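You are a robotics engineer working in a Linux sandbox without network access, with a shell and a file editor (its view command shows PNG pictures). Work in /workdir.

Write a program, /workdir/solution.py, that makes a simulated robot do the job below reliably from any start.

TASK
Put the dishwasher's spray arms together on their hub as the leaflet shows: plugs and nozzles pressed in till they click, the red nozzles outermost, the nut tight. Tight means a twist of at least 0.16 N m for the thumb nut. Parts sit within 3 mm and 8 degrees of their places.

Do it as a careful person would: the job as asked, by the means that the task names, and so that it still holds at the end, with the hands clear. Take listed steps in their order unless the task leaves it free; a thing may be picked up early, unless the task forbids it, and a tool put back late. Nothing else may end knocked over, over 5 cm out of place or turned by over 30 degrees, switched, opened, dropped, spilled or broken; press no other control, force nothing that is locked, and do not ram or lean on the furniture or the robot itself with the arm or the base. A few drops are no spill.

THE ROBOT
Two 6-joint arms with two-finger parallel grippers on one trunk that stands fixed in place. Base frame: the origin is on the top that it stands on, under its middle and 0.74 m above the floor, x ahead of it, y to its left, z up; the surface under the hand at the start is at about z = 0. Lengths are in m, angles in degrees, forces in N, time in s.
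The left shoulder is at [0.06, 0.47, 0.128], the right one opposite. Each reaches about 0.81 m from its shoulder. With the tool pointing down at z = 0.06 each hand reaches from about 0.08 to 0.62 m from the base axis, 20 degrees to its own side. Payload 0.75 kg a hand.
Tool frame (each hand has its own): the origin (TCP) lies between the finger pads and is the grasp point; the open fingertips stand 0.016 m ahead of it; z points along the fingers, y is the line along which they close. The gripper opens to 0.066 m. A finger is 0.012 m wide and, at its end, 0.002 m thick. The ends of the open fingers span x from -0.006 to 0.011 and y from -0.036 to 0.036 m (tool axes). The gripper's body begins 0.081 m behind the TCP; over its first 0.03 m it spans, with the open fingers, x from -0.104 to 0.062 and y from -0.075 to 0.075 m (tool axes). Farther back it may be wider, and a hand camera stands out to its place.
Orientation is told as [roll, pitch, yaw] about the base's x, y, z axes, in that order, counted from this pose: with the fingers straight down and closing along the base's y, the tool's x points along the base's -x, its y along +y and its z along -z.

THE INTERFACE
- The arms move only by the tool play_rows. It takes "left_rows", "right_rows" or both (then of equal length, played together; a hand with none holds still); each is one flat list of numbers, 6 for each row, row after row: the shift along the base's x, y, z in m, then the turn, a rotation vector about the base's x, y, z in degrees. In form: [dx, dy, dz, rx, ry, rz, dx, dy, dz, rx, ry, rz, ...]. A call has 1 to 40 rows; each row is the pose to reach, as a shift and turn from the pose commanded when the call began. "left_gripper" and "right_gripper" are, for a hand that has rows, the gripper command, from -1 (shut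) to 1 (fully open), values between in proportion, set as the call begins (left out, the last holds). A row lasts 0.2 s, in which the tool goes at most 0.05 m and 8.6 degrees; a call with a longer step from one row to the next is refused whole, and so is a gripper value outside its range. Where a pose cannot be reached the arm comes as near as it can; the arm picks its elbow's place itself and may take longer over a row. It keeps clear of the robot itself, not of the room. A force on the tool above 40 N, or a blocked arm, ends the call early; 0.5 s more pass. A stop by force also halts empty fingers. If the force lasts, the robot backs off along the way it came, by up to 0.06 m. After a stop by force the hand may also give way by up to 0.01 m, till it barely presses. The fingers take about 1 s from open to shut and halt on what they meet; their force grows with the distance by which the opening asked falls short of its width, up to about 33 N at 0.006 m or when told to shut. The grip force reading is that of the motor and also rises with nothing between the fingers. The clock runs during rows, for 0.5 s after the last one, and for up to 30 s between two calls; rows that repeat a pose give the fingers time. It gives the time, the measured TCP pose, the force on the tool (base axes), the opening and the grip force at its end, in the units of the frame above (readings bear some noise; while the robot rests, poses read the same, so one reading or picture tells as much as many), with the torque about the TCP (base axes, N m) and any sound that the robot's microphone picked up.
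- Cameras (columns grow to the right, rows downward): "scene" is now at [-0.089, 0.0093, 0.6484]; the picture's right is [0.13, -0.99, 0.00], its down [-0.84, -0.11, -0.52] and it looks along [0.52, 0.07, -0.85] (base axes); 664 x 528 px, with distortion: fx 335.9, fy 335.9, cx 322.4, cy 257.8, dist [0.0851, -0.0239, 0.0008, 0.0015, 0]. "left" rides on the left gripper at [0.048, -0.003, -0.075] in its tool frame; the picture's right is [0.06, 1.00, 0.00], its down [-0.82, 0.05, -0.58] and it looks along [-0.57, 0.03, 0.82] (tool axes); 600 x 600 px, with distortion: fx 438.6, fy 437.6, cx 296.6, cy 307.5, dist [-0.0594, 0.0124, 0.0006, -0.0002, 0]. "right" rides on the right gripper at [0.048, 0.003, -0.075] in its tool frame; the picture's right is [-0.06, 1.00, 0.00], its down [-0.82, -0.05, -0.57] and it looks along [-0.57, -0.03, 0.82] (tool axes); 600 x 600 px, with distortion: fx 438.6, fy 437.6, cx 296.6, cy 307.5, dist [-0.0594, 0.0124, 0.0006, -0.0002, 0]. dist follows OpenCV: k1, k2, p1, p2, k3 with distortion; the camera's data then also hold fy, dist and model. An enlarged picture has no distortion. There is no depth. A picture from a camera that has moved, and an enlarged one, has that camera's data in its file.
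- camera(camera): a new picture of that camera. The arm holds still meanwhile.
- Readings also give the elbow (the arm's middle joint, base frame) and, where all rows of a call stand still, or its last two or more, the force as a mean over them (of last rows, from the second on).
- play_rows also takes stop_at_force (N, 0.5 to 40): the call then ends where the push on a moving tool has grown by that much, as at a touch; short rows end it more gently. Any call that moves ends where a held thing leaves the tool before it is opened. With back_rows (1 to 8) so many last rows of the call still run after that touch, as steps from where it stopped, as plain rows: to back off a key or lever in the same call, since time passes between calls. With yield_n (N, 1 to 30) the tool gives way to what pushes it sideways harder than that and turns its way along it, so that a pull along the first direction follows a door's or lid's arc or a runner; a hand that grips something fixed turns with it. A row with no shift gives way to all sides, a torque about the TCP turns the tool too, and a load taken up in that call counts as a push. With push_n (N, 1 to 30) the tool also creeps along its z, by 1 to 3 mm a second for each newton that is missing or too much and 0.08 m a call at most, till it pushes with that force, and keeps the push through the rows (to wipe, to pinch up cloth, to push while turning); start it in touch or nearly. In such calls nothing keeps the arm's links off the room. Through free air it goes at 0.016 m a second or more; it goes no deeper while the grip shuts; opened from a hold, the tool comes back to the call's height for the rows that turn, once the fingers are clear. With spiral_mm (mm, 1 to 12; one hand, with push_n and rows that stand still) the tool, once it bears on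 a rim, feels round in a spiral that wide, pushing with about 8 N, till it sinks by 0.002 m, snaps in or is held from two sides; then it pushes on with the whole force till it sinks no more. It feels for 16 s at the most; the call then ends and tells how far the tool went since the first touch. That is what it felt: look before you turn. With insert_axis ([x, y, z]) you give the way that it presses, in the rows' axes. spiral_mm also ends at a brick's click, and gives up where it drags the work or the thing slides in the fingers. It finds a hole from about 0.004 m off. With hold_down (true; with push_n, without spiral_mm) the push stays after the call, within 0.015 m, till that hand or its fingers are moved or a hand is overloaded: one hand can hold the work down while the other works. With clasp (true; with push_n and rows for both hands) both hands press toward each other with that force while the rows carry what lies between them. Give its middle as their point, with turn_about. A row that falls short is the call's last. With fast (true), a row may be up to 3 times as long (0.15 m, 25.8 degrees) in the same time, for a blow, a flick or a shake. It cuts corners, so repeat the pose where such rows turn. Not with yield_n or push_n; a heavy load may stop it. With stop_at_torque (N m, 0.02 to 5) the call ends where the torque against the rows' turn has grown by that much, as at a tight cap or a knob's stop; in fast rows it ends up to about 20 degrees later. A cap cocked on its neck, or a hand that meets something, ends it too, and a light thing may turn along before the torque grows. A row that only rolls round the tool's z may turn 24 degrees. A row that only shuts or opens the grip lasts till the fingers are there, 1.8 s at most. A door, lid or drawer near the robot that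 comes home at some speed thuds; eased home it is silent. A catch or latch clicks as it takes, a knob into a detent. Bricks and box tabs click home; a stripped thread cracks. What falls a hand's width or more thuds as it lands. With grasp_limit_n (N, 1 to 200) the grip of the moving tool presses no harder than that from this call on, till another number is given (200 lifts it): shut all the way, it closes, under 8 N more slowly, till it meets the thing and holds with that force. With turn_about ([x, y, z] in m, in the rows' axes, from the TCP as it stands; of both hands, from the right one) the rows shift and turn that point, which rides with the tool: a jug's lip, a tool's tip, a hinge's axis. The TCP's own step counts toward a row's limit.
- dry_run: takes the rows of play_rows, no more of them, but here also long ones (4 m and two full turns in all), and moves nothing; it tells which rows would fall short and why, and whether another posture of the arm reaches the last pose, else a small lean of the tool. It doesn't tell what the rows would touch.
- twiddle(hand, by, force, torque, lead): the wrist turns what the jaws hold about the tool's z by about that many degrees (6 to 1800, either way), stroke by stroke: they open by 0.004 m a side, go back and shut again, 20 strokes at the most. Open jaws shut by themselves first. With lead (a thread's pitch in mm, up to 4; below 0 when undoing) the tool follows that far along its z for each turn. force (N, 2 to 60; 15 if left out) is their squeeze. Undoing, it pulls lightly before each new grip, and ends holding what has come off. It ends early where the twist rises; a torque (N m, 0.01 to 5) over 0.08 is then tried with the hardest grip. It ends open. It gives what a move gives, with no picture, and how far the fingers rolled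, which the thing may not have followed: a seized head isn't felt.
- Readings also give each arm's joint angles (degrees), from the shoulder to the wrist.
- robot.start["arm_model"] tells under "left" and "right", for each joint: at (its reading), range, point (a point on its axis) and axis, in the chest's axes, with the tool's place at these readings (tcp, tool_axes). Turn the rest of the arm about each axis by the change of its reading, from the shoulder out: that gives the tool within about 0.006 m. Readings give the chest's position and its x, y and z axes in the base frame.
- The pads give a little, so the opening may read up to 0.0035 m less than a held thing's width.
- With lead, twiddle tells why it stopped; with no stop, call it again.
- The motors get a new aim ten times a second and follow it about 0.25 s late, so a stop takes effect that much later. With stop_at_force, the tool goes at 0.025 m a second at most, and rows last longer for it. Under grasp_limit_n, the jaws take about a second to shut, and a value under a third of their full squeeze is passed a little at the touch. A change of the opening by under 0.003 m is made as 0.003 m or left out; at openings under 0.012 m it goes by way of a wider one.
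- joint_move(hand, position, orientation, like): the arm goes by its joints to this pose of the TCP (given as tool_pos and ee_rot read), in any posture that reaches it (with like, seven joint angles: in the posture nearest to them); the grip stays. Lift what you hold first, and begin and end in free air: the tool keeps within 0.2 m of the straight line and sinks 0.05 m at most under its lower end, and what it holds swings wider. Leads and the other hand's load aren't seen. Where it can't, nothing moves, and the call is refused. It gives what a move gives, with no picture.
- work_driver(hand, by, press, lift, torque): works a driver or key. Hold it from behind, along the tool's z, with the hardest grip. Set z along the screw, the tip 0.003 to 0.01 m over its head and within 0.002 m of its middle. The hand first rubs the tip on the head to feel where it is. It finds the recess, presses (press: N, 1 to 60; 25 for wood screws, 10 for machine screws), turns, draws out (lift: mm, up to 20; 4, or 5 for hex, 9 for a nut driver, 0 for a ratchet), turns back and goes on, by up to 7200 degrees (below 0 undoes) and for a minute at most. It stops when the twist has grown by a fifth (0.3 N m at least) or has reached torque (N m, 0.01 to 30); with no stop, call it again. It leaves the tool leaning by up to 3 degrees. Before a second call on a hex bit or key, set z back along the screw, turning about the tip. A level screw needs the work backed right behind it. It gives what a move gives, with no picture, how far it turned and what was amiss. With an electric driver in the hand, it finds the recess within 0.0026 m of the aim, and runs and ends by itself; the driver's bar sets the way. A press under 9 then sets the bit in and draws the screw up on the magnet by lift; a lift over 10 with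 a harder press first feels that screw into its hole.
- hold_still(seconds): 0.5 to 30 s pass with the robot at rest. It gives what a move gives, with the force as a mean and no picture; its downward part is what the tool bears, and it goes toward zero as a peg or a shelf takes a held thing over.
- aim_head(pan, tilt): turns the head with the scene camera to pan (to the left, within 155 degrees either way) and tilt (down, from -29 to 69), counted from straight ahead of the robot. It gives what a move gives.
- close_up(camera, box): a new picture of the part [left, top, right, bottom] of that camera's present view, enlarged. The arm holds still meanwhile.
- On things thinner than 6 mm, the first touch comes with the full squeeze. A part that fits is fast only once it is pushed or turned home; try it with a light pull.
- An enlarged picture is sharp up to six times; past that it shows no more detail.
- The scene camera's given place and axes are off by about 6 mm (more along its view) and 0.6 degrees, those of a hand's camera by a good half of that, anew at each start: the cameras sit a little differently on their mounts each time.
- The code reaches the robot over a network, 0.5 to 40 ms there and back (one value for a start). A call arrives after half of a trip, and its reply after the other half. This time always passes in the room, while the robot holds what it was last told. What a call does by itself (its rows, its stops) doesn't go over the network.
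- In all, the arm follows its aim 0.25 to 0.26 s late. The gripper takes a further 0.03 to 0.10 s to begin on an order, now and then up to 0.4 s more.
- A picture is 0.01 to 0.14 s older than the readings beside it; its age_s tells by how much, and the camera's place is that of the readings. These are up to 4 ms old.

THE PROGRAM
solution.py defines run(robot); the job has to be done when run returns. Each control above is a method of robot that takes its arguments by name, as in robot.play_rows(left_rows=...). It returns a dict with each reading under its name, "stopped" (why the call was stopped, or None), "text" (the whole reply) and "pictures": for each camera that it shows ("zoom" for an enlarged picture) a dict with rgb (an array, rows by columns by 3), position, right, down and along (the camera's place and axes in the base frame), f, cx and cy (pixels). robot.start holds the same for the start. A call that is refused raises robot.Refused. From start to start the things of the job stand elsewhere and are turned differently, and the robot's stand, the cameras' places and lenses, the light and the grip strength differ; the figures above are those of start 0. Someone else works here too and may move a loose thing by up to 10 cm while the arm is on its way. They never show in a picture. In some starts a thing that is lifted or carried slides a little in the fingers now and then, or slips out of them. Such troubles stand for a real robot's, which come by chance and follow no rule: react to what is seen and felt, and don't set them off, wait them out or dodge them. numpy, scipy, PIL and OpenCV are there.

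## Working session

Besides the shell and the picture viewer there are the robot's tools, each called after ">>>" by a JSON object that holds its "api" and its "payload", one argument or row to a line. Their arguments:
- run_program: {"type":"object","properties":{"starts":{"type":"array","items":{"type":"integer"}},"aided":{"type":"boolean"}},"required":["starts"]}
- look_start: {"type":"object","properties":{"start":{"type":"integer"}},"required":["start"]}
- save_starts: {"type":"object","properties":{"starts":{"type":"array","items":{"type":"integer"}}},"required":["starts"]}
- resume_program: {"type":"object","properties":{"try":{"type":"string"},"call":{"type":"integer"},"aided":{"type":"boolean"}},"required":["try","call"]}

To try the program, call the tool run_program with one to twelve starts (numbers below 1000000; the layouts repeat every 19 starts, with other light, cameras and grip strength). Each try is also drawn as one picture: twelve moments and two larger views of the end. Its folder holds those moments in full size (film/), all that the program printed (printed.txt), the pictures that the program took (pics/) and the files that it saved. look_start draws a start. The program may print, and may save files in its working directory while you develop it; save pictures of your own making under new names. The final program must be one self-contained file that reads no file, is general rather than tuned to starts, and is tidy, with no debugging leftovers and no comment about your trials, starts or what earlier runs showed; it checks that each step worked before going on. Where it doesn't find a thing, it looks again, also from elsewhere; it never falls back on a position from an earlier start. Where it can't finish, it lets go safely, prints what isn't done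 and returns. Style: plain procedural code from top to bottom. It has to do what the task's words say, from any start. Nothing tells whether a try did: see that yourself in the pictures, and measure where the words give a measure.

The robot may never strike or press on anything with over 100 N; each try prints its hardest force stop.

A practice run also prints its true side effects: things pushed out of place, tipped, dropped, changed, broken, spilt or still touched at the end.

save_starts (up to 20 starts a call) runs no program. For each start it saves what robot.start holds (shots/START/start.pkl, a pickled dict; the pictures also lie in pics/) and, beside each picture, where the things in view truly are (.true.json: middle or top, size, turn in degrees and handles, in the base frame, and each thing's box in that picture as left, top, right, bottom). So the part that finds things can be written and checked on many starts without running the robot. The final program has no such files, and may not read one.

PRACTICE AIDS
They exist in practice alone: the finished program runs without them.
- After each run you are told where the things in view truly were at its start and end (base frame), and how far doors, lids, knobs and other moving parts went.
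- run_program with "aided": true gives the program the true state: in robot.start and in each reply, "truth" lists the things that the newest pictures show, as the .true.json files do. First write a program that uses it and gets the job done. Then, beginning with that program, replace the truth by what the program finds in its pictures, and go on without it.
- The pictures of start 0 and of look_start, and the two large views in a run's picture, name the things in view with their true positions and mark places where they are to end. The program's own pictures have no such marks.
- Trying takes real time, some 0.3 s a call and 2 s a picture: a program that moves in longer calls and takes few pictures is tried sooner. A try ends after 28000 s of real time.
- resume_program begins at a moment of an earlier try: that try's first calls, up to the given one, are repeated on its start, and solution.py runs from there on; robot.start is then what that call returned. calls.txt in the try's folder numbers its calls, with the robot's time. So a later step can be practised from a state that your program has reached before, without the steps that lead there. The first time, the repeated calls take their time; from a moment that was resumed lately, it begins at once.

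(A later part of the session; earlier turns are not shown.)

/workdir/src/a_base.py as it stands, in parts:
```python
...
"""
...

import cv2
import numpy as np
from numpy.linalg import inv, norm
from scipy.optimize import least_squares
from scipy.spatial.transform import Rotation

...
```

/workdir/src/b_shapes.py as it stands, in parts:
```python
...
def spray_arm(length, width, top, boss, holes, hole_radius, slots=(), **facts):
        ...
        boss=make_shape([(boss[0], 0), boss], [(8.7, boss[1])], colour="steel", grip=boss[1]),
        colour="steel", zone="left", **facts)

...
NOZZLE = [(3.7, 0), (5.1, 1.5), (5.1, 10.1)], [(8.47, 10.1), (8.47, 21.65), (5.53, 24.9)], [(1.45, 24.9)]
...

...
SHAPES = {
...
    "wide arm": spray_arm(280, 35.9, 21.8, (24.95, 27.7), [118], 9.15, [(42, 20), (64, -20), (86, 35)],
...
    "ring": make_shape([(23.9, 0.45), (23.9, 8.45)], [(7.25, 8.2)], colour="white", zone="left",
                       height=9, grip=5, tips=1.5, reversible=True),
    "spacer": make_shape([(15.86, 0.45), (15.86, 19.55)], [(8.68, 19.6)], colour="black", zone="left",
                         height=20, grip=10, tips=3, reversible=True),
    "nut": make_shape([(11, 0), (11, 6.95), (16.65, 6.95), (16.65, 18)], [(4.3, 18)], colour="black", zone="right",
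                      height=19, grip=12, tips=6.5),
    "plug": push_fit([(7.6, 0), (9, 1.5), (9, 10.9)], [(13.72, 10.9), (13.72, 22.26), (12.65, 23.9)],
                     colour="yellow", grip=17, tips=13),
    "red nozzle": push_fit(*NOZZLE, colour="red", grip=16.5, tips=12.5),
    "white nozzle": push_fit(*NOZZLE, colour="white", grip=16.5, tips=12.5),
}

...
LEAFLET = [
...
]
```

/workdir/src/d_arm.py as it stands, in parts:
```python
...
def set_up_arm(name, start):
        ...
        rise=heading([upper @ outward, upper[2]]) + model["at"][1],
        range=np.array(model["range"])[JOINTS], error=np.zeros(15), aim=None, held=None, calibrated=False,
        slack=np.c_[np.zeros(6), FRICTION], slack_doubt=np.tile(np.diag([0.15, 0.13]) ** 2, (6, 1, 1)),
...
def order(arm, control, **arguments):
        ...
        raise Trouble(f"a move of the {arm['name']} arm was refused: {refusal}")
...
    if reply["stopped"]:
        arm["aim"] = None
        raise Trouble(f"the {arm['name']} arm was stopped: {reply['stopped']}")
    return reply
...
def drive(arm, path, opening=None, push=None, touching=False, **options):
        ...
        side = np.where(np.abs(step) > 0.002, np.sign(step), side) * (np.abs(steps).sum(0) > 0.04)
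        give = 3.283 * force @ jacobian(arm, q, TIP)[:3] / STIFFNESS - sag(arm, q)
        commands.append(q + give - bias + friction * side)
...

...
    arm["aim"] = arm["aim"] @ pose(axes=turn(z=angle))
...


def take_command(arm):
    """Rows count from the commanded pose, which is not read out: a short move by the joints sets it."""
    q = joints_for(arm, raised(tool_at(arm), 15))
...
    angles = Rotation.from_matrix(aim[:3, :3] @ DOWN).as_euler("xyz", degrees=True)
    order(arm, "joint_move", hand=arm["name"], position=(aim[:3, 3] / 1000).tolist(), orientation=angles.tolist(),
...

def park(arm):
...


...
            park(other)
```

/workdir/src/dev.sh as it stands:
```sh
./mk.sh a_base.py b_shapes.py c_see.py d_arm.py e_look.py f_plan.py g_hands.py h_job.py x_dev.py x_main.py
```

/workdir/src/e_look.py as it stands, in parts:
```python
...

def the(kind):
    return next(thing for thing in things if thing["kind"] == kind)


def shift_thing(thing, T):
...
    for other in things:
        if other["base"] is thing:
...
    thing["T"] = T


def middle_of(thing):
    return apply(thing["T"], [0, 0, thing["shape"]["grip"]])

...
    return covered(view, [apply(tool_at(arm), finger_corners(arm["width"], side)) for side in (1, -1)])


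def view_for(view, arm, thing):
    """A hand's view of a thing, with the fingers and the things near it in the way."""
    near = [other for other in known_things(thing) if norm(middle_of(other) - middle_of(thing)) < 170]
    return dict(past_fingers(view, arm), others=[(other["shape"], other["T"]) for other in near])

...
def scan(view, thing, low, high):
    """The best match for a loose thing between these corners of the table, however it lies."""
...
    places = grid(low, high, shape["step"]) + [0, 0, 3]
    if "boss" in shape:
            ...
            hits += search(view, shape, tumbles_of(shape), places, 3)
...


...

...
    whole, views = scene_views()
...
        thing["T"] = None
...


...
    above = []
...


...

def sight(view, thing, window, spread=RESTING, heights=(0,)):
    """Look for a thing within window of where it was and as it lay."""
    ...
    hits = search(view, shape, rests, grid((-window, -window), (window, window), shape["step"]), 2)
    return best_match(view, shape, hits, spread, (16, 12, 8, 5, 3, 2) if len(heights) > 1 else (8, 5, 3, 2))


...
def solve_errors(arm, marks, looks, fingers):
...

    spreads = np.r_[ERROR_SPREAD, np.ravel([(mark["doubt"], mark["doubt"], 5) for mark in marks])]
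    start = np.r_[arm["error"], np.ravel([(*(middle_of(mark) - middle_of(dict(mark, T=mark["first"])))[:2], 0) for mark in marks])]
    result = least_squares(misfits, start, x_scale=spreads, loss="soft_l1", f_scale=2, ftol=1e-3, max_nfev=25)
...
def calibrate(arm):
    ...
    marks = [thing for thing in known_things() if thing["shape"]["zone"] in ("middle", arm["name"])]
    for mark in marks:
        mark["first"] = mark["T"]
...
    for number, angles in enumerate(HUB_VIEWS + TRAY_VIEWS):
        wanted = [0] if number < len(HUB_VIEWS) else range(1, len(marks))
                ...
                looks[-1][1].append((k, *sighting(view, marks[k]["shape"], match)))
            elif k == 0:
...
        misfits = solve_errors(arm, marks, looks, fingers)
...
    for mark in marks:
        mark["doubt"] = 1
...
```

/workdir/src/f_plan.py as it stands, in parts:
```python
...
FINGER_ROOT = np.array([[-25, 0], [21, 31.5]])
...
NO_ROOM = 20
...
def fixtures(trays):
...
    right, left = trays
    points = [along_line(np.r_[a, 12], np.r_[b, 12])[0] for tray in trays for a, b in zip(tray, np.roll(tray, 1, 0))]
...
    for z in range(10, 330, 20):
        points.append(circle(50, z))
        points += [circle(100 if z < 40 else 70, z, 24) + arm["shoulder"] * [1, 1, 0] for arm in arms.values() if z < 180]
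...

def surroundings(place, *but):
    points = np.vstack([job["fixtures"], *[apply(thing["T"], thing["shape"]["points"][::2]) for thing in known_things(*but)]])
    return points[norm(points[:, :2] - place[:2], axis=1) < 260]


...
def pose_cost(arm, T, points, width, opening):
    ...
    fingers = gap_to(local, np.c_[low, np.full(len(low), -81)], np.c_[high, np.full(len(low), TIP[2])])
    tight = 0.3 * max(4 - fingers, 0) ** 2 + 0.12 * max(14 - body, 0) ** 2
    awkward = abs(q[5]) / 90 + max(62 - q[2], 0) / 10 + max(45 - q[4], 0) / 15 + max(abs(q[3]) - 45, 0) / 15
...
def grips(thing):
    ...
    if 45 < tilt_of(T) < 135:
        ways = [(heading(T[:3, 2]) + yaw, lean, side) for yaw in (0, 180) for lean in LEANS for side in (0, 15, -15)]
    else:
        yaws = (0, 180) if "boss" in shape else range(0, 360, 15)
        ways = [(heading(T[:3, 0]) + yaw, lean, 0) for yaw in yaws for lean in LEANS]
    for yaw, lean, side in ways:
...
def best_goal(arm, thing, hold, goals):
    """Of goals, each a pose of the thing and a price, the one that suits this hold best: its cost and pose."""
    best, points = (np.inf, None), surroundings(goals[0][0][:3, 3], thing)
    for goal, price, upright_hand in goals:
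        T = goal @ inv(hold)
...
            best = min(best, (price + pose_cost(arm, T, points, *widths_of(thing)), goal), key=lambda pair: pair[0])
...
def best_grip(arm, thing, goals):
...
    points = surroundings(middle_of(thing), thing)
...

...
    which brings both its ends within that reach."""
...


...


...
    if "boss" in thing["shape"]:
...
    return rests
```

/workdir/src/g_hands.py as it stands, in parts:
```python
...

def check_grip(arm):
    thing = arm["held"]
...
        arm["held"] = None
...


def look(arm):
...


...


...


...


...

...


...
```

```bash
cd /workdir/src; mkdir -p old; cp *.py old/; python3 - <<'E'
def edit(f, *pairs):
    s=open(f).read()
    for a,b in pairs:
        assert s.count(a)==1,(f,a,s.count(a))
        s=s.replace(a,b)
    open(f,'w').write(s)
def cut(f,a,b,new):
    s=open(f).read(); i=s.index(a); j=s.index(b,i) if b else len(s)
    open(f,'w').write(s[:i]+new+s[j:])

cut('b_shapes.py','SHAPES = {',None,'''HUB_FOOT = [(75, 3), (75, 11.7), (73, 13.6), (49.9, 13.6), (25.65, 29.2), (25.65, 49)]
SPINDLE = [(6.96, 49), (6.96, 128.6), (5.05, 130.8), (3.8, 130.8), (3.8, 143), (3, 144.8)]
SPINDLE_TOP = 145

# grip is the height of the middle of a grip on the part, tips that of the fingertips in it.
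SHAPES = {
    "hub": make_shape(HUB_FOOT + SPINDLE, colour="steel", zone="middle", grip=0,
                      foot=make_shape(HUB_FOOT, colour="steel", zone="middle", grip=0)),
    "wide arm": spray_arm(280, 35.9, 21.8, (24.95, 27.7), [118], 9.15, [(42, 20), (64, -20), (86, 35)],
                          height=28, grip=15, tips=6),
    "narrow arm": spray_arm(270, 21.95, 18.8, (19.87, 21.66), [48, 84, 120], 5.28, height=22, grip=12, tips=4),
    "ring": make_shape([(23.9, 0.45), (23.9, 8.45)], [(7.25, 8.2)], colour="white", zone="left",
                       height=9, grip=5, tips=1.5, reversible=True),
    "spacer": make_shape([(15.86, 0.45), (15.86, 19.55)], [(8.68, 19.6)], colour="black", zone="left",
                         height=20, grip=10, tips=3, reversible=True),
    "nut": make_shape([(11, 0), (11, 6.95), (16.65, 6.95), (16.65, 18)], [(4.3, 18)], colour="black", zone="right",
                      height=19, grip=12, tips=6.5),
    "plug": push_fit([(7.6, 0), (9, 1.5), (9, 10.9)], [(13.72, 10.9), (13.72, 22.26), (12.65, 23.9)],
                     colour="yellow", grip=17, tips=13),
    "red nozzle": push_fit(*NOZZLE, colour="red", grip=16.5, tips=12.5),
    "white nozzle": push_fit(*NOZZLE, colour="white", grip=16.5, tips=12.5),
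}

# The leaflet's order: each part, what it goes on, and its place along and above that.
LEAFLET = [
    ("ring", "hub", 0, 49),
    ("wide arm", "hub", 0, 58),
    *[("plug", "wide arm", x, 10.9) for x in (118, -118)],
    ("spacer", "hub", 0, 86),
    ("narrow arm", "hub", 0, 106),
    ("nut", "hub", 0, 131),
    *[("white nozzle", "narrow arm", x, 8.7) for x in (48, -48, 84, -84)],
    *[("red nozzle", "narrow arm", x, 8.7) for x in (120, -120)],
]
''')
edit('b_shapes.py',('colour="steel", zone="left", top=top, **facts','colour="steel", zone="left", **facts'))

edit('d_arm.py',
('aim=None, held=None,','aim=None, held=None, calibrated=False,'),
('''    if reply["stopped"]:
        arm["aim"] = None
''','''    if any(word in str(reply.get("heard")) for word in ("snap", "click")):
        job["clicked"] = True
    if reply["stopped"]:
        arm["aim"] = None
'''),
('''    load = [0, 0, arm["held"]["shape"].get("weight", 0) if arm["held"] else 0]
''',''),
('3.283 * (force + load) @','3.283 * force @'),
('''def take_command(arm):
    """Rows count from the commanded pose, which is not read out: a short move by the joints sets it."""
    aim = forward(arm, joints_for(arm, raised(tool_at(arm), 15)))
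''','''def roll(arm, angle):
    """Turn the wrist alone, clockwise as seen from behind; gives the twist that it then bears."""
    parts = np.linspace(0, angle, int(abs(angle) / 23.5) + 2)[1:]
    rows = [np.r_[0, 0, 0, part * arm["aim"][:3, 2]] for part in parts]
    reply = order(arm, "play_rows", **{arm["name"] + "_rows": np.ravel(rows).tolist()})
    arm["aim"] = arm["aim"] @ pose(axes=turn(z=angle))
    lag = arm["q"][5] - inverse(arm, arm["aim"])[5]
    return (np.radians(lag) * STIFFNESS[5] - arm["aim"][:3, 2] @ reply[arm["name"] + "_wrist_torque"]) / 2


def take_command(arm):
    """Rows count from the commanded pose, which is not read out: a short move by the joints sets it."""
    q = joints_for(arm, raised(tool_at(arm), 15))
    aim = forward(arm, np.clip(q, arm["range"][:, 0] + 6, arm["range"][:, 1] - 6))
'''),
('''def park(arm):
    travel(arm, tool_pose([*(arm["shoulder"][:2] + [270, 0]), 240], 0), opening=None if arm["held"] else FULL_OPENING)
''','''def park(arm):
    goal = tool_pose([*(arm["shoulder"][:2] + [270, 0]), 240], 0)
    if norm((tool_at(arm) - goal)[:3, 3]) > 40:
        travel(arm, goal, opening=None if arm["held"] else FULL_OPENING)


def make_room_for(arm):
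    for other in arms.values():
        if other is not arm:
            park(other)
'''))

edit('e_look.py',
('''PARTS = ["hub", "wide arm", "narrow arm", "ring", "spacer", "nut"] + 2 * ["plug"] + 2 * ["red nozzle"] + 4 * ["white nozzle"]
''',''),
('''def middle_of(thing):''','''def the(kind):
    return next(thing for thing in things if thing["kind"] == kind)


def shift_thing(thing, T):
    """Note a thing's new pose; what sits on it goes along."""
    for other in things:
        if other["base"] is thing:
            shift_thing(other, T @ inv(thing["T"]) @ other["T"])
    thing["T"] = T


def middle_of(thing):'''),
('''    shape = thing["shape"]
    view = covered(view, [apply(other["T"], solid) for other in known_things(thing) for solid in other["shape"]["solids"]])
''','''    shape, others = thing["shape"], known_things(thing)
    if thing["kind"] == "hub":
        shape, others = shape["foot"] if the("ring")["base"] else shape, []
    view = covered(view, [apply(other["T"], solid) for other in others for solid in other["shape"]["solids"]])
'''),
('''    return dict(best_match(view, shape, hits, [3, 3, 3, 2, 2, 2], (3, 2, 2)), view=view)
''','''    match = best_match(view, shape, hits, [3, 3, 3, 2, 2, 2], (3, 2, 2))
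    if match["share"] < 0.5 or match["score"] < 0.15:
        return 0, None
    return match["share"] + match["score"], grounded(view, shape, match["guess"])
'''))
cut('e_look.py','def survey(wanted, views)','def sight(view','''def survey():
    """With the scene camera, find the hub, the turn of the spray arms on it, and the loose parts."""
    whole, views = scene_views()
    loose = [thing for thing in things[1:] if not thing["base"] and all(thing is not arm["held"] for arm in arms.values())]
    for thing in loose:
        thing["T"] = None
    for thing in sorted([the("hub"), *loose], key=lambda thing: list(SHAPES).index(thing["kind"])):
        found = scan(views[thing["shape"]["zone"]], thing, *ZONES[thing["shape"]["zone"]])
        if found[0] < 1.05 and thing["kind"] != "hub":
            found = max(found, scan(views["middle"], thing, *ZONES["middle"]), key=lambda pair: pair[0])
        note("survey", thing["kind"], found[0], *(() if found[1] is None else (apply(found[1], [0, 0, thing["shape"]["grip"]]), tilt_of(found[1]))))
        if found[1] is not None:
            shift_thing(thing, found[1])
        if thing["kind"] == "hub":
            find_turns(views["middle"])
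    if "fixtures" not in job:
        job["trays"] = find_trays(whole)
        job["fixtures"] = fixtures(job["trays"])


def find_turns(view):
    """The spray arms spin on the spindle; find how those that are on it point."""
    above = []
    for thing in (the("narrow arm"), the("wide arm")):
        if thing["base"]:
            shape, place = thing["shape"], thing["base"]["T"][:3, 3] + thing["seat"][:3, 3]
            level = pose(place, turn(z=heading(thing["T"][:3, 0])))
            for _, T in search(dict(view, others=above), shape, spun(level, shape, np.arange(-90, 90, 1.5)), grid((-4, -4), (4, 4), 2)):
                note("turn", thing["kind"], wrap(heading(T[:3, 0]) - heading(thing["T"][:3, 0])), _)
                shift_thing(thing, pose(place, T[:3, :3]))
            above = [(shape, thing["T"])]


def hunt(thing):
    """Look all over the table for a missing thing with the hands' cameras, until it is found."""
    for arm in sorted(arms.values(), key=lambda arm: arm["name"] != thing["hand"]):
        make_room_for(arm)
        for x, y in (200, 100), (380, 130), (200, 300), (400, 330), (330, 480):
            target = np.array([x, y * np.sign(arm["shoulder"][1]), 0])
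            travel(arm, viewpoint(arm, target, 10, 0, 0, 15), opening=None if arm["held"] else FULL_OPENING)
            quality, T = scan(past_fingers(photo(arm), arm), thing, target[:2] - 160, target[:2] + 160)
            note("hunt", thing["kind"], target, quality, None if T is None else T[:3, 3])
            if quality > 1:
                shift_thing(thing, T)
                return


''')
edit('e_look.py',
('''def view_for(view, arm, thing):
    """A hand's view of a thing, with the fingers and the things near it in the way."""
    fingers = [apply(tool_at(arm), finger_corners(arm["width"], side)) for side in (1, -1)]
''','''def past_fingers(view, arm):
    return covered(view, [apply(tool_at(arm), finger_corners(arm["width"], side)) for side in (1, -1)])


def view_for(view, arm, thing):
    """A hand's view of a thing, with the fingers and the things near it in the way."""
'''),
('dict(covered(view, fingers), others','dict(past_fingers(view, arm), others'),
('''    spreads = np.r_[ERROR_SPREAD, np.ravel([(mark["doubt"], mark["doubt"], 5) for mark in marks])]
''','''    spreads = np.r_[ERROR_SPREAD, np.ravel([(mark["doubt"], mark["doubt"], 5) for mark in marks])]
'''),
('''    for mark in marks:
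        mark["first"] = mark["T"]
    looks, fingers = [], []
''','''    for mark in marks:
        mark["first"] = mark["T"]
    looks, fingers, arm["error"] = [], [], np.zeros(15)
'''),
('''            elif k == 0:
                return False
''','''            elif k == 0:
                raise Trouble("the hub is not where it was")
'''),
('''        if found[1] is not None:
            shift_thing(thing, found[1])
''','''        if found[1] is not None:
            shift_thing(thing, found[1])
            thing["doubt"] = 8
'''))
cut('e_look.py','    agreed = misfits < 11',None,'''    note("calibrated", arm["name"], arm["error"], misfits)
    agreed = misfits[len(fingers):] < 11
    if len(fingers) < 3 or agreed[:len(HUB_VIEWS)].sum() < len(HUB_VIEWS) - 1 or agreed.sum() < len(HUB_VIEWS) + 4:
        raise Trouble(f"the {arm['name']} hand's views do not agree")
    for mark in marks:
        mark["doubt"] = 1
    arm["calibrated"] = True
''')

edit('f_plan.py',
('LEANS = (0, 12, 24, 35, -12, -24)','LEANS = (0, 12, 24, 35, 44, 54, -12, -24, -36)\nCAMERA_AXIS = np.array([-0.57, 0, 0.82])'),
('''    """Points on the trays' rims and on the robot's post and bases, and fences beyond the trays."""''',
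 '''    """Points on the trays' rims and collars and on the robot's post and bases, and fences beyond the trays."""'''),
('''    for z in range(10, 330, 20):
''','''    axes = turn(z=heading(right[1] - right[0]))
    collared = [thing for thing in known_things() if thing["hand"] == "right" and tilt_of(thing["T"]) < 20]
    rows = np.array([thing["T"][:3, 3] @ axes for thing in collared]).reshape(-1, 3)
    points += [circle(8, 11, 8) + axes @ [u, v, 0] for u in rows[:, 0] for v in rows[:, 1]]
    for z in range(10, 330, 20):
'''),
('for lean in (*LEANS, -36, 50) for side','for lean in LEANS for side'),
('for yaw in yaws for lean in (*LEANS, -36, 50)]','for yaw in yaws for lean in LEANS]'),
('''        if price < best[0] and T[2, 2] < (-0.997 if upright_hand else -0.5):''',
 '''        if price < best[0] and T[2, 2] < (-0.997 if upright_hand else -0.5) and T[2, :3] @ CAMERA_AXIS < -0.3:'''),
('''    """The best grip on a thing from which one of the goals can be reached, or None."""''',
 '''    """The best grip on a thing from which one of the goals can be reached: its cost, and its pose or None."""'''),
('''    return best[1]
''','''    return best
'''))
open('f_plan.py','a').write('''

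def goals_for(thing):
    """The ways to put a part on its seat. A spray arm goes on across the right arm's line of reach,
    which brings both its ends within that reach."""
    seat = the(thing["goes on"])["T"] @ thing["seat"]
    if "boss" not in thing["shape"]:
        return all_round(seat, upright_hand=thing["kind"] == "nut")
    across = bearing_of(arms["right"], seat[:3, 3]) + 90
    return [(T, (wrap(heading(T[:3, 0]) - across, 180) / 12) ** 2, False) for T, _, _ in all_round(seat)]


def clear_place(arm, thing):
    """The roomiest place on the bare table within the arm's easy reach."""
    places = grid((140, -560), (460, 560), 20)
    places = places[np.abs(norm(places[:, :2] - arm["shoulder"][:2], axis=1) - 370) < 70]
    places = [place for place in places if all(cv2.pointPolygonTest(tray.astype(np.float32), place[:2], False) < 0
                                               for tray in job["trays"])]
    return max(places, key=lambda place: norm((surroundings(place, thing) - place)[:, :2], axis=1).min(initial=260))


def rests_for(arm, thing):
    """Ways to put a part down in the clear, priced by how easily it is taken to its seat from there."""
    if "boss" in thing["shape"]:
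        return [(thing["came from"], 0, False)]
    place, rests = pose(clear_place(arm, thing)), []
    for T in (np.eye(4), *tumbles_of(thing["shape"])[:24:2]):
        price = best_grip(arm, dict(thing, T=place @ T), goals_for(thing))[0] / 4
        rests += all_round(place, price + 4 * ("stem" in thing["shape"])) if tilt_of(T) < 20 else [(place @ T, price, False)]
    return rests
''')

cut('g_hands.py','def shift_thing','def look(arm)','''def check_grip(arm):
    thing = arm["held"]
    if thing and abs(arm["width"] - arm["closed_on"]) > 4:
        arm["held"] = None
        raise Trouble(f"the {thing['kind']} slipped out of the fingers")


''')
edit('g_hands.py',
('''    shift_thing(thing, match["T"])
''','''    shift_thing(thing, match["T"])
    return view
'''),
('''    """A grip's pose drawn back as steeply as the space between its fingers allows."""
    up = np.array([0, 0, 1]) - T[2, 1] * T[:3, 1]
    return pose(distance * up / norm(up)) @ T
''','''    """A grip's pose drawn back, halfway between its own line and the steepest way that its fingers allow."""
    way = np.array([0, 0, 1]) - T[2, 1] * T[:3, 1] - T[:3, 2]
    return pose(distance * way / norm(way)) @ T
'''),
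('''    goal = raised(tool_at(arm), 30)
    move(arm, goal, stride=10)
    note("lifted", apply(tool_at(arm), TIP) - apply(goal, TIP), arm["slack"][:, 0])
''','''    thing.update({"hand": arm["name"], "came from": thing["T"]})
    move(arm, raised(tool_at(arm), 30), stride=10)
    check_grip(arm)
'''),
('''    travel(arm, backed_off(grip, 60)''','''    make_room_for(arm)
    travel(arm, backed_off(grip, 60)'''))
cut('g_hands.py','def let_go','def bear_down','''def let_go(arm):
    thing = arm["held"]
    thing["T"], arm["held"] = tool_at(arm) @ arm["hold"], None
    relax(arm)
    set_fingers(arm, widths_of(thing)[1])


''')
cut('g_hands.py','def dip(arm',None,'''def dip(arm, depth, push, point=TIP):
    """Sink by the shoulder alone, so that friction keeps the other joints where they were lined up."""
    depths = np.linspace(0, depth, int(depth / 2.5) + 2)[1:]
    return bear_down(arm, [dipped(arm, arm["q"], depth, point) for depth in depths], push)


def foot_of(arm):
    """Where in the tool the held part's origin is."""
    return arm["hold"][:3, 3]


def choose_goal(arm, goals):
    cost, goal = best_goal(arm, arm["held"], arm["hold"], goals)
    if cost >= NO_ROOM:
        raise Trouble(f"there is no way to put the {arm['held']['kind']} in place as it is held")
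    return goal


def set_down(arm, rests):
    """Put the held part down in one of these ways."""
    goal = choose_goal(arm, rests)
    travel(arm, raised(goal, 20) @ inv(arm["hold"]))
    with suppress(Trouble):
        look(arm)
    if arm["held"]:
        settle(arm, goal @ inv(arm["hold"]), 1.5, gap=4)
        dip(arm, 6, 1.5)
        thing = arm["held"]
        let_go(arm)
        thing["T"] = pose((thing["T"] - goal)[:3, 3] * [1, 1, 0]) @ goal
        move(arm, backed_off(tool_at(arm), 30), stride=10)


def fetch(thing):
    """Pick a part up so that it can be put on its seat. One that lies awkwardly is first put down another way."""
    for _ in range(3):
        for arm in sorted(arms.values(), key=lambda arm: arm["name"] != thing["hand"]):
            cost, grip = best_grip(arm, thing, goals_for(thing))
            note("grip", thing["kind"], arm["name"], cost, None if grip is None else (180 - tilt_of(grip), joints_for(arm, grip)))
            if grip is not None:
                take(arm, thing, grip)
                return arm
        arm = arms[thing["hand"]]
        rests = [] if "boss" in thing["shape"] else rests_for(arm, thing)
        note("rests", np.array([rest[1] for rest in rests[23:]]))
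        grip = best_grip(arm, thing, rests)[1] if rests else None
        if grip is None:
            break
        take(arm, thing, grip)
        set_down(arm, rests)
    raise Trouble(f"there is no way to take the {thing['kind']} as it lies")


def entry_of(thing):
    """How far above its seat a part meets the spindle or its hole."""
    return thing["shape"].get("stem", SPINDLE_TOP - thing["seat"][2, 3])


def line_up(arm):
    """Bring the held part in line with its seat, just short of the entry."""
    thing = arm["held"]
    base, entry, hides_base = the(thing["goes on"]), entry_of(thing), "boss" in thing["shape"]
    thing["seat"] = inv(base["T"]) @ choose_goal(arm, goals_for(thing))

    def tool_over_seat(height):
        return raised(base["T"] @ thing["seat"], entry + height) @ inv(arm["hold"])

    beside = [tool_over_seat(28) @ pose((0, side * hides_base, 0)) for side in (60, -60)]
    travel(arm, min(beside, key=lambda T: pose_cost(arm, T, job["fixtures"], 0, 0)))
    spot(arm, base, 15)
    thing["base"] = base
    move(arm, tool_over_seat(20 if hides_base else 12), stride=15)
    for attempt in range(6):
        look(arm) if hides_base else spot(arm, base, 5)
        aside, above = miss_of(arm, tool_over_seat(0), foot_of(arm), 4)
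        note("lined up", aside, above)
        if aside < (1.6 if hides_base else 0.8) + 0.1 * attempt and abs(above) < 3:
            return
        settle(arm, tool_over_seat(0), 1 if hides_base else 0.5, foot_of(arm), 4)
    raise Trouble(f"the {thing['kind']} could not be lined up")


def height_over_seat(arm):
    """How far the held part is above its seat, by one picture of both."""
    thing, base = arm["held"], arm["held"]["base"]
    match = sight(view_for(look(arm), arm, base), base, 5, [5, 5, 4, 1, 1, 3])
    if match["share"] < 0.55:
        raise Trouble(f"the {base['kind']} is not where it was")
    note("over seat", (inv(match["T"] @ thing["seat"]) @ thing["T"])[:3, 3], (inv(base["T"] @ thing["seat"]) @ thing["T"])[:3, 3])
    return (inv(match["T"] @ thing["seat"]) @ thing["T"])[2, 3]


def inspect(arm, thing, window=15):
    """Look at a part that was let go on its base; gives how high it stands over its seat."""
    base = thing["base"]
    view = spot(arm, base, window)
    seat, shape = base["T"] @ thing["seat"], thing["shape"].get("head", thing["shape"])
    view["others"] = [(other["shape"], other["T"]) for other in known_things(thing) if other["base"] or other is base]
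    matches = [fit(view, shape, raised(seat, height), [0.7, 0.7, 2, 2, 2, 3]) for height in range(0, 10, 3)]
    best = max(matches, key=lambda match: match["share"])
    note("inspect", thing["kind"], change_of(inv(seat) @ best["T"]), best["share"], best["count"])
    if best["share"] < 0.5 or tilt_of(inv(seat) @ best["T"]) > 8:
        thing["base"] = None
        raise Trouble(f"the {thing['kind']} is not on its seat")
    thing["T"] = best["T"]
    return (inv(seat) @ best["T"])[2, 3]
''')
edit('a_base.py',('import cv2\n','from contextlib import suppress\n\nimport cv2\n'))

s=open('h_job.py').read()
head=s[s.index('def place_for_hub'):s.index('def slide_hub')]
open('h_job.py','w').write('''

# ---------------------------------------------------------------- the job

TRIES = 6
STROKE = 160
SNUG, TIGHT = 0.09, 0.25


'''+head.replace('if thing["fitted"]])','if thing["base"] or thing is hub])')+'''def spindle_grips(arm, hub, way):
    """Grips low on the bare spindle, each with its cost for dragging the hub this way."""
    low = max([49] + [thing["T"][2, 3] + thing["shape"]["height"] for thing in things if thing["base"] is hub])
    points = surroundings(hub["T"][:3, 3] + way, hub)
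    for yaw in range(0, 360, 15) if low < 112 else ():
        for lean in (15, 25, 35):
            T = tool_pose(hub["T"][:3, 3] + [0, 0, low + 14], yaw, lean) @ pose((0, 0, 6))
            cost = sum(pose_cost(arm, pose(shift) @ T, points, 14, 40) for shift in (0 * way, way))
            yield cost + 8 * (1 - (T[:3, 1] @ way / norm(way)) ** 2), arm, T


def centre_hub():
    """If the hub stands awkwardly, take it by its spindle and drag it to a better place."""
    hub = the("hub")
    place = place_for_hub(hub)
    way = (place - hub["T"][:3, 3]) * [1, 1, 0]
    free = [arm for arm in arms.values() if arm["calibrated"] and not arm["held"] and norm(way) > 15]
    options = [option for arm in free for option in spindle_grips(arm, hub, way) if option[0] < 2 * NO_ROOM]
    if not options:
        return
    _, arm, grip = min(options, key=lambda option: option[0])
    hold = inv(grip) @ hub["T"]
    make_room_for(arm)
    travel(arm, raised(grip, 175 - apply(grip, TIP)[2]), opening=FULL_OPENING)
    spot(arm, hub, 20)
    move(arm, hub["T"] @ inv(hold), stride=25, opening=40)
    set_fingers(arm, 0)
    note("spindle", arm["name"], arm["width"], way)
    if not 9 < arm["width"] < 17:
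        raise Trouble("the fingers did not close on the spindle")
    goal, hold, drag = tool_at(arm), inv(tool_at(arm)) @ hub["T"], np.zeros(3)
    for _ in range(8):
        way = (place - (tool_at(arm) @ hold)[:3, 3]) * [1, 1, 0]
        if norm(way) < 8:
            break
        step = way * min(0.8, 60 / norm(way))
        path = [joints_for(arm, T) for T in between(arm, goal, pose(step) @ goal, 6)]
        drags = np.linspace(drag, 3 * way / norm(way), len(path))
        drive(arm, path, push=drags, touching=True)
        goal, drag = pose(step) @ goal, drags[-1]
    relax(arm)
    shift_thing(hub, pose(((tool_at(arm) @ hold) - hub["T"])[:3, 3] * [1, 1, 0]) @ hub["T"])
    set_fingers(arm, FULL_OPENING)
    move(arm, raised(tool_at(arm), TRAVEL_HEIGHT - apply(tool_at(arm), TIP)[2]))
    spot(arm, hub, 20)


def slide_down(arm):
    """Thread the held part on the spindle and lower it to its seat, in stages that show if it hangs."""
    thing = arm["held"]
    line_up(arm)
    dip(arm, 12, 0, foot_of(arm))
    goal = thing["base"]["T"] @ thing["seat"] @ inv(arm["hold"])
    for stage in (*range(int(entry_of(thing)) - 26, 5, -22), 0):
        path = [joints_for(arm, T) for T in between(arm, tool_at(arm), raised(goal, stage), 10)]
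        bear_down(arm, path, 3) if stage == 0 else drive(arm, path, touching=True)
        check_grip(arm)
        note("stage", stage, (tool_at(arm) - goal)[:3, 3])
        if (tool_at(arm) - goal)[2, 3] > stage + 7:
            raise Trouble(f"the {thing['kind']} hangs on the spindle")
    let_go(arm)


def start_in(arm):
    """Set the held plug or nozzle a little way into its hole, or the nut onto the spindle's end."""
    thing = arm["held"]
    for _ in range(4):
        line_up(arm)
        job["clicked"] = False
        dip(arm, 8, 0, foot_of(arm))
        dip(arm, 4, 3, foot_of(arm))
        if height_over_seat(arm) < entry_of(thing) - 2.2:
            return
        move(arm, raised(tool_at(arm), 15), stride=8)
    raise Trouble(f"the {thing['kind']} does not go in")


def check_seat(arm, thing):
    travel(arm, viewpoint(arm, middle_of(thing), 20, 0, 0, 15), opening=FULL_OPENING)
    if abs(inspect(arm, thing)) > 4:
        raise Trouble(f"the {thing['kind']} is not down on its seat")


def press_home(arm, thing):
    """Press on a plug's or nozzle's head with the shut fingers, harder and harder until it clicks."""
    def head():
        return pose(apply(thing["T"], [0, 0, thing["shape"]["height"]]))

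    points = surroundings(middle_of(thing), thing)
    ways = [tool_pose((0, 0, 0), yaw, lean) @ pose((-4 * np.sign(lean), 0, 0)) for yaw in range(0, 360, 15) for lean in (0, 12, 24)]
    way = min(ways, key=lambda way: pose_cost(arm, head() @ way, points, 0, 0))
    travel(arm, raised(head() @ way, 25), opening=40)
    if inspect(arm, thing) < 2.5 and job["clicked"]:
        return
    move(arm, raised(head() @ way, 12), opening=0)
    settle(arm, head() @ way, 0.7, gap=4)
    dip(arm, 5, 3)
    q, job["clicked"] = arm["q"], False
    for push in range(8, 37, 4):
        reply = drive(arm, [q] * 4, push=np.outer(push + np.array([-3, -1.5, 0, 0]), [0, 0, -1]), touching=True)
        note("press", push, apply(tool_at(arm), TIP) - head()[:3, 3], reply[arm["name"] + "_contact_force"])
        if job["clicked"]:
            break
    drive(arm, [q] * 4, push=np.outer(push * np.array([0.6, 0.3, 0, 0]), [0, 0, -1]), touching=True)
    move(arm, raised(head() @ way, 25), stride=15, opening=40)
    if inspect(arm, thing) > (2.5 if job["clicked"] else 0.8):
        raise Trouble(f"the {thing['kind']} did not click home")


def tighten(arm, nut):
    """Screw the nut down stroke by stroke: quickly while it is far from its seat, then feeling for the twist."""
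    def upright_over_nut(height):
        T = pose(nut["base"]["T"][:3, 3] + [0, 0, nut["seat"][2, 3] + height + 4.5 + TIP[2]], DOWN)
        return T @ pose(axes=turn(z=joints_for(arm, T)[5] - arm["q"][5]))

    if norm((tool_at(arm) - nut["T"])[:3, 3]) > 50:
        travel(arm, upright_over_nut(35), opening=46)
    free, twist, snug_steps = [], 0, 0
    for _ in range(14):
        set_fingers(arm, 46)
        roll(arm, arm["q"][5] - STROKE)
        left = inspect(arm, nut, 8)
        settle(arm, upright_over_nut(left), 0.7, np.zeros(3))
        set_fingers(arm, 0)
        if not 29 < arm["width"] < 36:
            raise Trouble("the fingers did not close on the nut")
        while arm["q"][5] > 2 - STROKE and twist < TIGHT and snug_steps < 12:
            felt = roll(arm, min(3 if twist > SNUG else 12 if left < 2.6 else 110, arm["q"][5] + STROKE))
            free += [felt] if len(free) < 5 else []
            twist = felt - min(np.median(free), 0.15)
            snug_steps = snug_steps + 1 if twist > SNUG else 0
            if twist > 0.06 or left > 2.6: note("twist", arm["q"][5], felt, twist, arm["width"])
        if twist >= TIGHT or snug_steps >= 12:
            break
    set_fingers(arm, 46)
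    move(arm, raised(tool_at(arm), 25), stride=12)
    if inspect(arm, nut, 8) > 2 or twist < 0.2:
        raise Trouble("the nut is not tight")


def fit_part(thing):
    """Take a part from wherever it is now to the end of its step in the leaflet."""
    arm = arms[thing["hand"]]
    if thing["T"] is None:
        hunt(thing)
    if thing["T"] is None:
        thing.update(base=the(thing["goes on"]), T=the(thing["goes on"])["T"] @ thing["seat"])
    if not thing["base"]:
        arm = arm if arm["held"] else fetch(thing)
        make_room_for(arm)
        if thing["kind"] == "nut":
            start_in(arm)
            roll(arm, arm["q"][5] + STROKE)
            let_go(arm)
        else:
            start_in(arm) if "stem" in thing["shape"] else slide_down(arm)
            if arm["held"]:
                let_go(arm)
            move(arm, backed_off(tool_at(arm), 25), stride=12)
    make_room_for(arm)
    finish = tighten if thing["kind"] == "nut" else press_home if "stem" in thing["shape"] else check_seat
    finish(arm, thing)
    thing["done"] = True


def calibrate_next_arm():
    arm = min((arm for arm in arms.values() if not arm["calibrated"]),
              key=lambda arm: norm(arm["shoulder"] - the("hub")["T"][:3, 3]))
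    make_room_for(arm)
    calibrate(arm)


def clear_hands(keep_load):
    """After trouble: open empty fingers, draw both hands back, and put down what they hold unless it is to be kept."""
    for arm in arms.values():
        with suppress(Trouble):
            check_grip(arm)
        if arm["held"]:
            arm["held"]["base"] = None
        elif arm["width"] < 55:
            set_fingers(arm, arm["width"] + 10)
        if arm["aim"] is None:
            take_command(arm)
        park(arm)
    for arm in arms.values():
        if arm["held"] and not keep_load:
            set_down(arm, rests_for(arm, arm["held"]))
            park(arm)
    for thing in things:
        if thing["base"] and not thing["done"]:
            thing["T"] = thing["base"]["T"] @ thing["seat"]


def persist(step, *arguments):
    """Do a step. When it goes wrong, clear the hands, look over the table anew and try again."""
    for attempt in range(TRIES):
        try:
            if attempt or "fixtures" not in job:
                clear_hands(keep_load=attempt % 2)
                survey()
            if the("hub")["T"] is None:
                hunt(the("hub"))
            if the("hub")["T"] is None:
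                raise Trouble("the hub is nowhere to be seen")
            centre_hub()
            return step(*arguments)
        except Trouble as trouble:
            print(f"Trying again, as {trouble}.")
            checkpoint("trouble")
    raise Trouble("the tries are used up")


def set_up(robot):
    job.clear()
    job.update(robot=robot, clicked=False)
    arms.update({name: set_up_arm(name, robot.start) for name in ("left", "right")})
    take_readings(robot.start)
    things[:] = [{"kind": kind, "shape": SHAPES[kind], "hand": SHAPES[kind]["zone"], "goes on": base,
                  "seat": pose((x, 0, z)), "T": None, "base": None, "done": base is None, "doubt": 8}
                 for kind, base, x, z in [("hub", None, 0, 0), *LEAFLET]]
    robot.aim_head(pan=0, tilt=56)


def run(robot):
    set_up(robot)
    try:
        while not all(arm["calibrated"] for arm in arms.values()):
            persist(calibrate_next_arm)
            checkpoint("calibrated")
        for thing in things:
            if not thing["done"]:
                persist(fit_part, thing)
                checkpoint(thing["kind"])
    except Trouble as trouble:
        print(f"Giving up: {trouble}.")
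    for _ in range(3):
        with suppress(Trouble):
            clear_hands(keep_load=False)
            break
    undone = [thing["kind"] for thing in things if not thing["done"]]
    print("Not fitted: " + ", ".join(undone) if undone else "The spray arms are put together.")
''')

cut('x_dev.py','def checkpoint','def restore','''def checkpoint(name):
    r = job['robot']; job['t'] = r.t; job['n'] = r.n + job.get('n0', 0); open(f'cp_{job["n"]:04d}.pkl', 'wb').write(dump_state()); print(f'== {name}: call {job["n"]} (own {r.n}) t {r.t}')
''')
open('x_main.py','w').write('''_run, _set_up = run, set_up
def set_up(robot):
    if not restore(robot): _set_up(robot)
def run(robot):
    robot = Spy(robot)
    try: _run(robot)
    finally:
        robot.save()
        for t in robot.truth or []: print('   T', t['name'], t['centre'], t.get('yaw'), t.get('tilt'))
''')
E
sh dev.sh; python3 -m pyflakes ../solution.py 2>/dev/null | head; grep -n "felt\|wrist_torque" d_arm.py
```

```text
182:    return (np.radians(lag) * STIFFNESS[5] - arm["aim"][:3, 2] @ reply[arm["name"] + "_wrist_torque"]) / 2
```

```bash
cd /workdir/src; cat > ed.py <<'E'
def edit(f, *pairs):
    s=open(f).read()
    for a,b in pairs:
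        assert s.count(a)==1,(f,a,s.count(a))
        s=s.replace(a,b)
    open(f,'w').write(s)
def cut(f,a,b,new):
    s=open(f).read(); i=s.index(a); j=s.index(b,i) if b else len(s)
    open(f,'w').write(s[:i]+new+s[j:])
E
python3 - <<'E'
from ed import *
edit('f_plan.py',
('''        rests += all_round(place, price + 4 * ("stem" in thing["shape"])) if tilt_of(T) < 20 else [(place @ T, price, False)]
''','''        rests += all_round(place @ T, price + 4 * ("stem" in thing["shape"] and tilt_of(T) < 20))
'''),
('''    tight = 0.3''','''    fingers = min(fingers, 2 + min(apply(T, finger_corners(opening, side))[:, 2].min() for side in (1, -1)))
    tight = 0.3'''))
edit('g_hands.py',
('''    view = spot(arm, base, window)
''','''    view = view_for(spot(arm, base, window), arm, thing)
'''),
('''    view["others"] = [(other["shape"], other["T"]) for other in known_things(thing) if other["base"] or other is base]
''',''),
('rests[23:]','rests[::24]'))
edit('e_look.py',('''                shift_thing(thing, pose(place, T[:3, :3]))
''','''                shift_thing(thing, pose(place, T[:3, :3]))
                thing["seat"] = inv(thing["base"]["T"]) @ thing["T"]
'''))
edit('h_job.py',('''    thing["done"] = True
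''','''    thing["done"], job["clicked"] = True, False
'''))
E
sh dev.sh
cat > t14.py <<'E'
"""offline: plans for the lying nozzle in all layouts"""
import sys,json,glob,time; sys.path.insert(0,'/workdir/src')
from lib import *
use('a_base.py','b_shapes.py','c_see.py','d_arm.py','e_look.py','f_plan.py','g_hands.py','h_job.py','x_dev.py')
class R: 
    def aim_head(s,**k): pass
for s in map(int,sys.argv[1:]):
    r=R(); r.start=pickle.load(open(f'/workdir/shots/{s}/start.pkl','rb')); set_up(r)
    T=json.load(open(f'/workdir/shots/{s}/pics/000_scene.true.json')); T=T if isinstance(T,list) else T['things']
    trays=[]
    for t in T:
        c=1000*np.array(t['centre']) if 'centre' in t else None
        if 'tray' in t['name']: trays.append(apply(pose(c,turn(z=t['yaw'])),rectangle(*(1000*np.array(t['size'][:2])),0,0))[:,:2])
        if t['name'] in NAME:
            th=[x for x in things if x['kind']==NAME[t['name']] and x['T'] is None][0]; sh=th['shape']
            th['T']=pose(c-[0,0,sh['height']/2],turn(z=t['yaw']))
            if t['tilt']>45: ly=th; c0=c
    ly['T']=pose(c0*[1,1,0])@tumbles_of(ly['shape'])[0]
    job['trays']=sorted(trays,key=lambda b:b[:,1].mean()); job['fixtures']=fixtures(job['trays'])
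    hub=the('hub'); hub['T']=pose(place_for_hub(hub)*[1,1,0])
    for th in things[1:]:
        if th['kind']!='red nozzle':
            G=goals_for(th); th['T']=min(G,key=lambda g:g[1])[0]; th['base']=the(th['goes on'])
    arm=arms['right']; costs=[]; t0=time.time()
    for k in range(0,24,2):
        ly['T']=pose(c0*[1,1,0]+[0,0,round(c0[2]-9)])@tumbles_of(ly['shape'])[k]; costs.append(best_grip(arm,ly,goals_for(ly))[0])
    t1=time.time(); rests=rests_for(arm,ly); t2=time.time(); c2=[]
    for k in range(0,24,2):
        if costs[k//2]<40: c2.append(0); continue
        ly['T']=pose(c0*[1,1,0]+[0,0,round(c0[2]-9)])@tumbles_of(ly['shape'])[k]; c2.append(best_grip(arm,ly,rests)[0])
    print(s,'hub',hub['T'][:2,3],'at',c0[:2].round(),'clear',rests[0][0][:2,3],'\n  direct',np.round(costs),'\n  rests ',np.round([4*r[1] for r in rests[::24]]),'\n  via   ',np.round(c2),'t',round((t1-t0)/12,2),round(t2-t1,1),round(time.time()-t2,1))
E
(python3 t14.py 0 4 9 12 > /tmp/o1 2>&1 &  python3 t14.py 13 14 17 18 > /tmp/o2 2>&1; wait); cat /tmp/o1 /tmp/o2
```

```text
0 hub [250. -10.] at [ 261. -369.] clear [140. -80.] 
  direct [40. 40. 12. 12. 13. 40. 40. 40. 40. 16. 40. 40.] 
  rests  [19. 40. 40. 40. 40. 40. 40. 40. 14. 40. 18. 15. 14.] 
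  via    [40.  8.  0.  0.  0.  9. 40. 14. 14.  0. 14. 16.] t 0.03 0.7 0.9
4 hub [280. -40.] at [ 173. -379.] clear [ 140. -140.] 
  direct [13. 13. 14. 13. 40. 40. 40. 40. 40. 40. 19. 23.] 
  rests  [17. 14. 40. 40. 40. 40. 40. 13. 14. 40. 40. 40. 19.] 
  via    [ 0.  0.  0.  0.  7.  7.  5.  6. 10. 40.  0.  0.] t 0.03 0.8 0.3
9 hub [280. -40.] at [ 214. -349.] clear [140. -60.] 
  direct [40. 11. 40. 15. 14. 40. 40. 40. 40. 17. 40. 40.] 
  rests  [19. 40. 40. 40. 40. 40. 40. 40. 40. 40. 40. 27. 40.] 
  via    [14.  0. 17.  0.  0. 14. 15. 14. 19.  0. 17. 13.] t 0.03 0.7 1.7
Traceback (most recent call last):
  File "/workdir/src/t14.py", line 19, in <module>
    job['trays']=sorted(trays,key=lambda b:b[:,1].mean()); job['fixtures']=fixtures(job['trays'])
                                                                           ~~~~~~~~^^^^^^^^^^^^^^
  File "f_plan.py", line 20, in fixtures
    right, left = trays
    ^^^^^^^^^^^
ValueError: not enough values to unpack (expected 2, got 1)
13 hub [280. -40.] at [ 235. -383.] clear [140. -80.] 
  direct [12. 10. 10. 20. 40. 40. 40. 40. 40. 21. 40. 40.] 
  rests  [18. 40. 40. 40. 40. 40. 40. 40. 14. 40. 40. 40. 28.] 
  via    [ 0.  0.  0.  0.  9. 14. 13. 10.  9.  0.  9.  9.] t 0.03 0.7 1.6
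14 hub [260. -50.] at [ 229. -577.] clear [ 140. -160.] 
  direct [40. 40. 27. 28. 40. 40. 40. 40. 40. 40. 40. 40.] 
  rests  [17. 17. 40. 40. 40. 40. 40. 13. 40. 40. 40. 40. 13.] 
  via    [ 7.  8.  0.  0. 17.  7.  7.  9.  8.  5. 17.  7.] t 0.03 0.7 0.6
Traceback (most recent call last):
  File "/workdir/src/t14.py", line 19, in <module>
    job['trays']=sorted(trays,key=lambda b:b[:,1].mean()); job['fixtures']=fixtures(job['trays'])
                                                                           ~~~~~~~~^^^^^^^^^^^^^^
  File "f_plan.py", line 20, in fixtures
    right, left = trays
    ^^^^^^^^^^^
ValueError: not enough values to unpack (expected 2, got 1)
```

```bash
cd /workdir/src; python3 - <<'E'
from ed import *
cut('f_plan.py','def clear_place',None,'''def clear_places(arm, thing):
    """The few roomiest places, on the table or a tray, within the arm's easy reach."""
    places = grid((140, -560), (460, 560), 10)
    places = places[np.abs(norm(places[:, :2] - arm["shoulder"][:2], axis=1) - 350) < 80]
    points = np.vstack([job["fixtures"], *[apply(other["T"], other["shape"]["points"]) for other in known_things(thing)]])
    room = KDTree(points[:, :2]).query(places[:, :2])[0]
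    for place in places[peaks(room * (room > thing["shape"]["radius"] + 25), places, dict(radius=40), 6)]:
        on_tray = any(cv2.pointPolygonTest(tray.astype(np.float32), place[:2], False) > 0 for tray in job["trays"])
        yield place + [0, 0, TRAY_FLOOR * on_tray]


def rests_for(arm, thing):
    """The best ways to put a part down in the clear, priced by how easily it is taken to its seat from there."""
    if "boss" in thing["shape"]:
        return [(thing["came from"], 0, False)]
    priced = {True: [], False: []}
    for place in clear_places(arm, thing):
        for T in (np.eye(4), *tumbles_of(thing["shape"])[:24:2]):
            cost = best_grip(arm, dict(thing, T=pose(place) @ T), goals_for(thing))[0]
            priced[bool(tilt_of(T) < 20)].append((cost / 4, pose(place) @ T))
    upright, lying = (sorted(priced[key], key=lambda pair: pair[0]) for key in (True, False))
    topples = 6 * ("stem" in thing["shape"])
    return [goal for price, T in [(price + topples, T) for price, T in upright[:2]] + lying[:10] for goal in all_round(T, price)]
''')
edit('f_plan.py',('''    best, points = (np.inf, None), surroundings(goals[0][0][:3, 3], thing)
''','''    best, points = (np.inf, None), surroundings(np.array([goal[:3, 3] for goal, _, _ in goals]), thing)
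'''),
('''def surroundings(place, *but):
''','''def surroundings(places, *but):
'''),
('''    return points[norm(points[:, :2] - place[:2], axis=1) < 260]
''','''    return points[KDTree(np.atleast_2d(places)[:, :2]).query(points[:, :2])[0] < 260]
'''))
edit('a_base.py',('from scipy.spatial.transform','from scipy.spatial import KDTree\nfrom scipy.spatial.transform'))
edit('t14.py',("    ly['T']=pose(c0*[1,1,0])@tumbles_of(ly['shape'])[0]\n","    if len(trays)<2: trays.append(np.array([[200,100],[480,100],[480,400],[200,400.]]))\n    ly['T']=pose(c0*[1,1,0])@tumbles_of(ly['shape'])[0]\n"),
("rests[0][0][:2,3]","np.array(list(clear_places(arm,ly))).ravel()"))
E
sh dev.sh; (python3 t14.py 0 4 9 12 > /tmp/o1 2>&1 &  python3 t14.py 13 14 17 18 > /tmp/o2 2>&1; wait); cat /tmp/o1 /tmp/o2
```

```text
0 hub [250. -10.] at [ 261. -369.] clear [ 140.   -210.      0.    140.    -80.      0.    310.   -270.      4.75  400.   -260.      4.75  300.   -190.      4.75  420.   -330.      4.75] 
  direct [40. 40. 12. 12. 13. 40. 40. 40. 40. 16. 40. 40.] 
  rests  [25. 25. 11. 12. 12. 12. 12. 12. 12. 12. 12. 12.] 
  via    [40.  5.  0.  0.  0.  6. 40.  5.  6.  0.  6.  6.] t 0.03 4.8 0.8
4 hub [280. -40.] at [ 173. -379.] clear [ 140.   -130.      0.    140.   -210.      0.    140.    -50.      0.    420.   -360.      4.75  320.   -290.      4.75  330.   -370.      4.75] 
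  direct [13. 13. 14. 13. 40. 40. 40. 40. 40. 40. 19. 23.] 
  rests  [25. 25. 10. 12. 12. 12. 12. 12. 12. 12. 13. 13.] 
  via    [ 0.  0.  0.  0.  6.  6.  4.  5.  9. 40.  0.  0.] t 0.03 4.6 0.6
9 hub [280. -40.] at [ 214. -349.] clear [ 140.    -70.      0.    280.   -310.      4.75  370.   -230.      4.75  280.   -230.      4.75  370.   -310.      4.75  450.   -300.      4.75] 
  direct [40. 11. 40. 15. 14. 40. 40. 40. 40. 17. 40. 40.] 
  rests  [25. 25. 10. 12. 12. 12. 12. 12. 12. 12. 13. 13.] 
  via    [ 6.  0.  9.  0.  0.  5.  6.  5. 10.  0.  8.  6.] t 0.03 5.1 1.5
12 hub [280. -40.] at [ 191. -337.] clear [ 140.    -80.      0.    280.   -240.      4.75  370.   -240.      4.75  380.   -320.      4.75  290.   -320.      4.75  460.   -320.      4.75] 
  direct [13. 10. 40. 10. 14. 40. 40. 40. 40. 40. 40. 24.] 
  rests  [25. 25. 11. 12. 12. 12. 12. 12. 12. 12. 12. 13.] 
  via    [0. 0. 7. 0. 0. 4. 4. 4. 7. 6. 8. 0.] t 0.03 5.0 1.0
13 hub [280. -40.] at [ 235. -383.] clear [ 140.    -90.      0.    390.   -220.      4.75  410.   -300.      4.75  300.   -230.      4.75  320.   -310.      4.75  140.   -210.      0.  ] 
  direct [12. 10. 10. 20. 40. 40. 40. 40. 40. 21. 40. 40.] 
  rests  [25. 25. 10. 10. 11. 11. 12. 12. 12. 12. 12. 12.] 
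  via    [0. 0. 0. 0. 6. 6. 5. 4. 5. 0. 6. 6.] t 0.04 4.8 1.2
14 hub [260. -50.] at [ 229. -577.] clear [ 140.   -170.      0.    320.   -180.      0.    220.   -180.      0.    140.    -90.      0.    390.   -430.      4.75  390.   -350.      4.75] 
  direct [40. 40. 27. 28. 40. 40. 40. 40. 40. 40. 40. 40.] 
  rests  [25. 25. 12. 13. 13. 13. 13. 13. 14. 14. 14. 14.] 
  via    [ 6.  8.  0.  0. 17.  7.  6.  8.  7.  5. 17.  7.] t 0.04 5.0 1.4
17 hub [280. -40.] at [ 180. -423.] clear [ 140.   -130.      0.    140.    -50.      0.    140.   -210.      0.    400.   -380.      4.75  400.   -300.      4.75  210.   -150.      0.  ] 
  direct [18. 18. 40. 40. 40. 40. 40. 40. 40. 40. 40. 40.] 
  rests  [25. 25. 10. 12. 12. 12. 12. 12. 13. 13. 13. 13.] 
  via    [ 0.  0. 11. 20. 11. 14.  6. 11. 11. 20. 11. 14.] t 0.02 4.5 1.1
18 hub [280. -40.] at [ 167. -400.] clear [ 140.   -100.      0.    140.   -210.      0.    410.   -240.      4.75  410.   -320.      4.75  320.   -320.      4.75  320.   -240.      4.75] 
  direct [40. 13. 16. 40. 40. 40. 40. 40. 40. 40. 40. 40.] 
  rests  [25. 25. 11. 11. 11. 12. 12. 12. 12. 12. 12. 13.] 
  via    [ 9.  0.  0. 40.  7. 10. 10.  6. 10. 40.  6.  9.] t 0.02 4.8 0.5
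```

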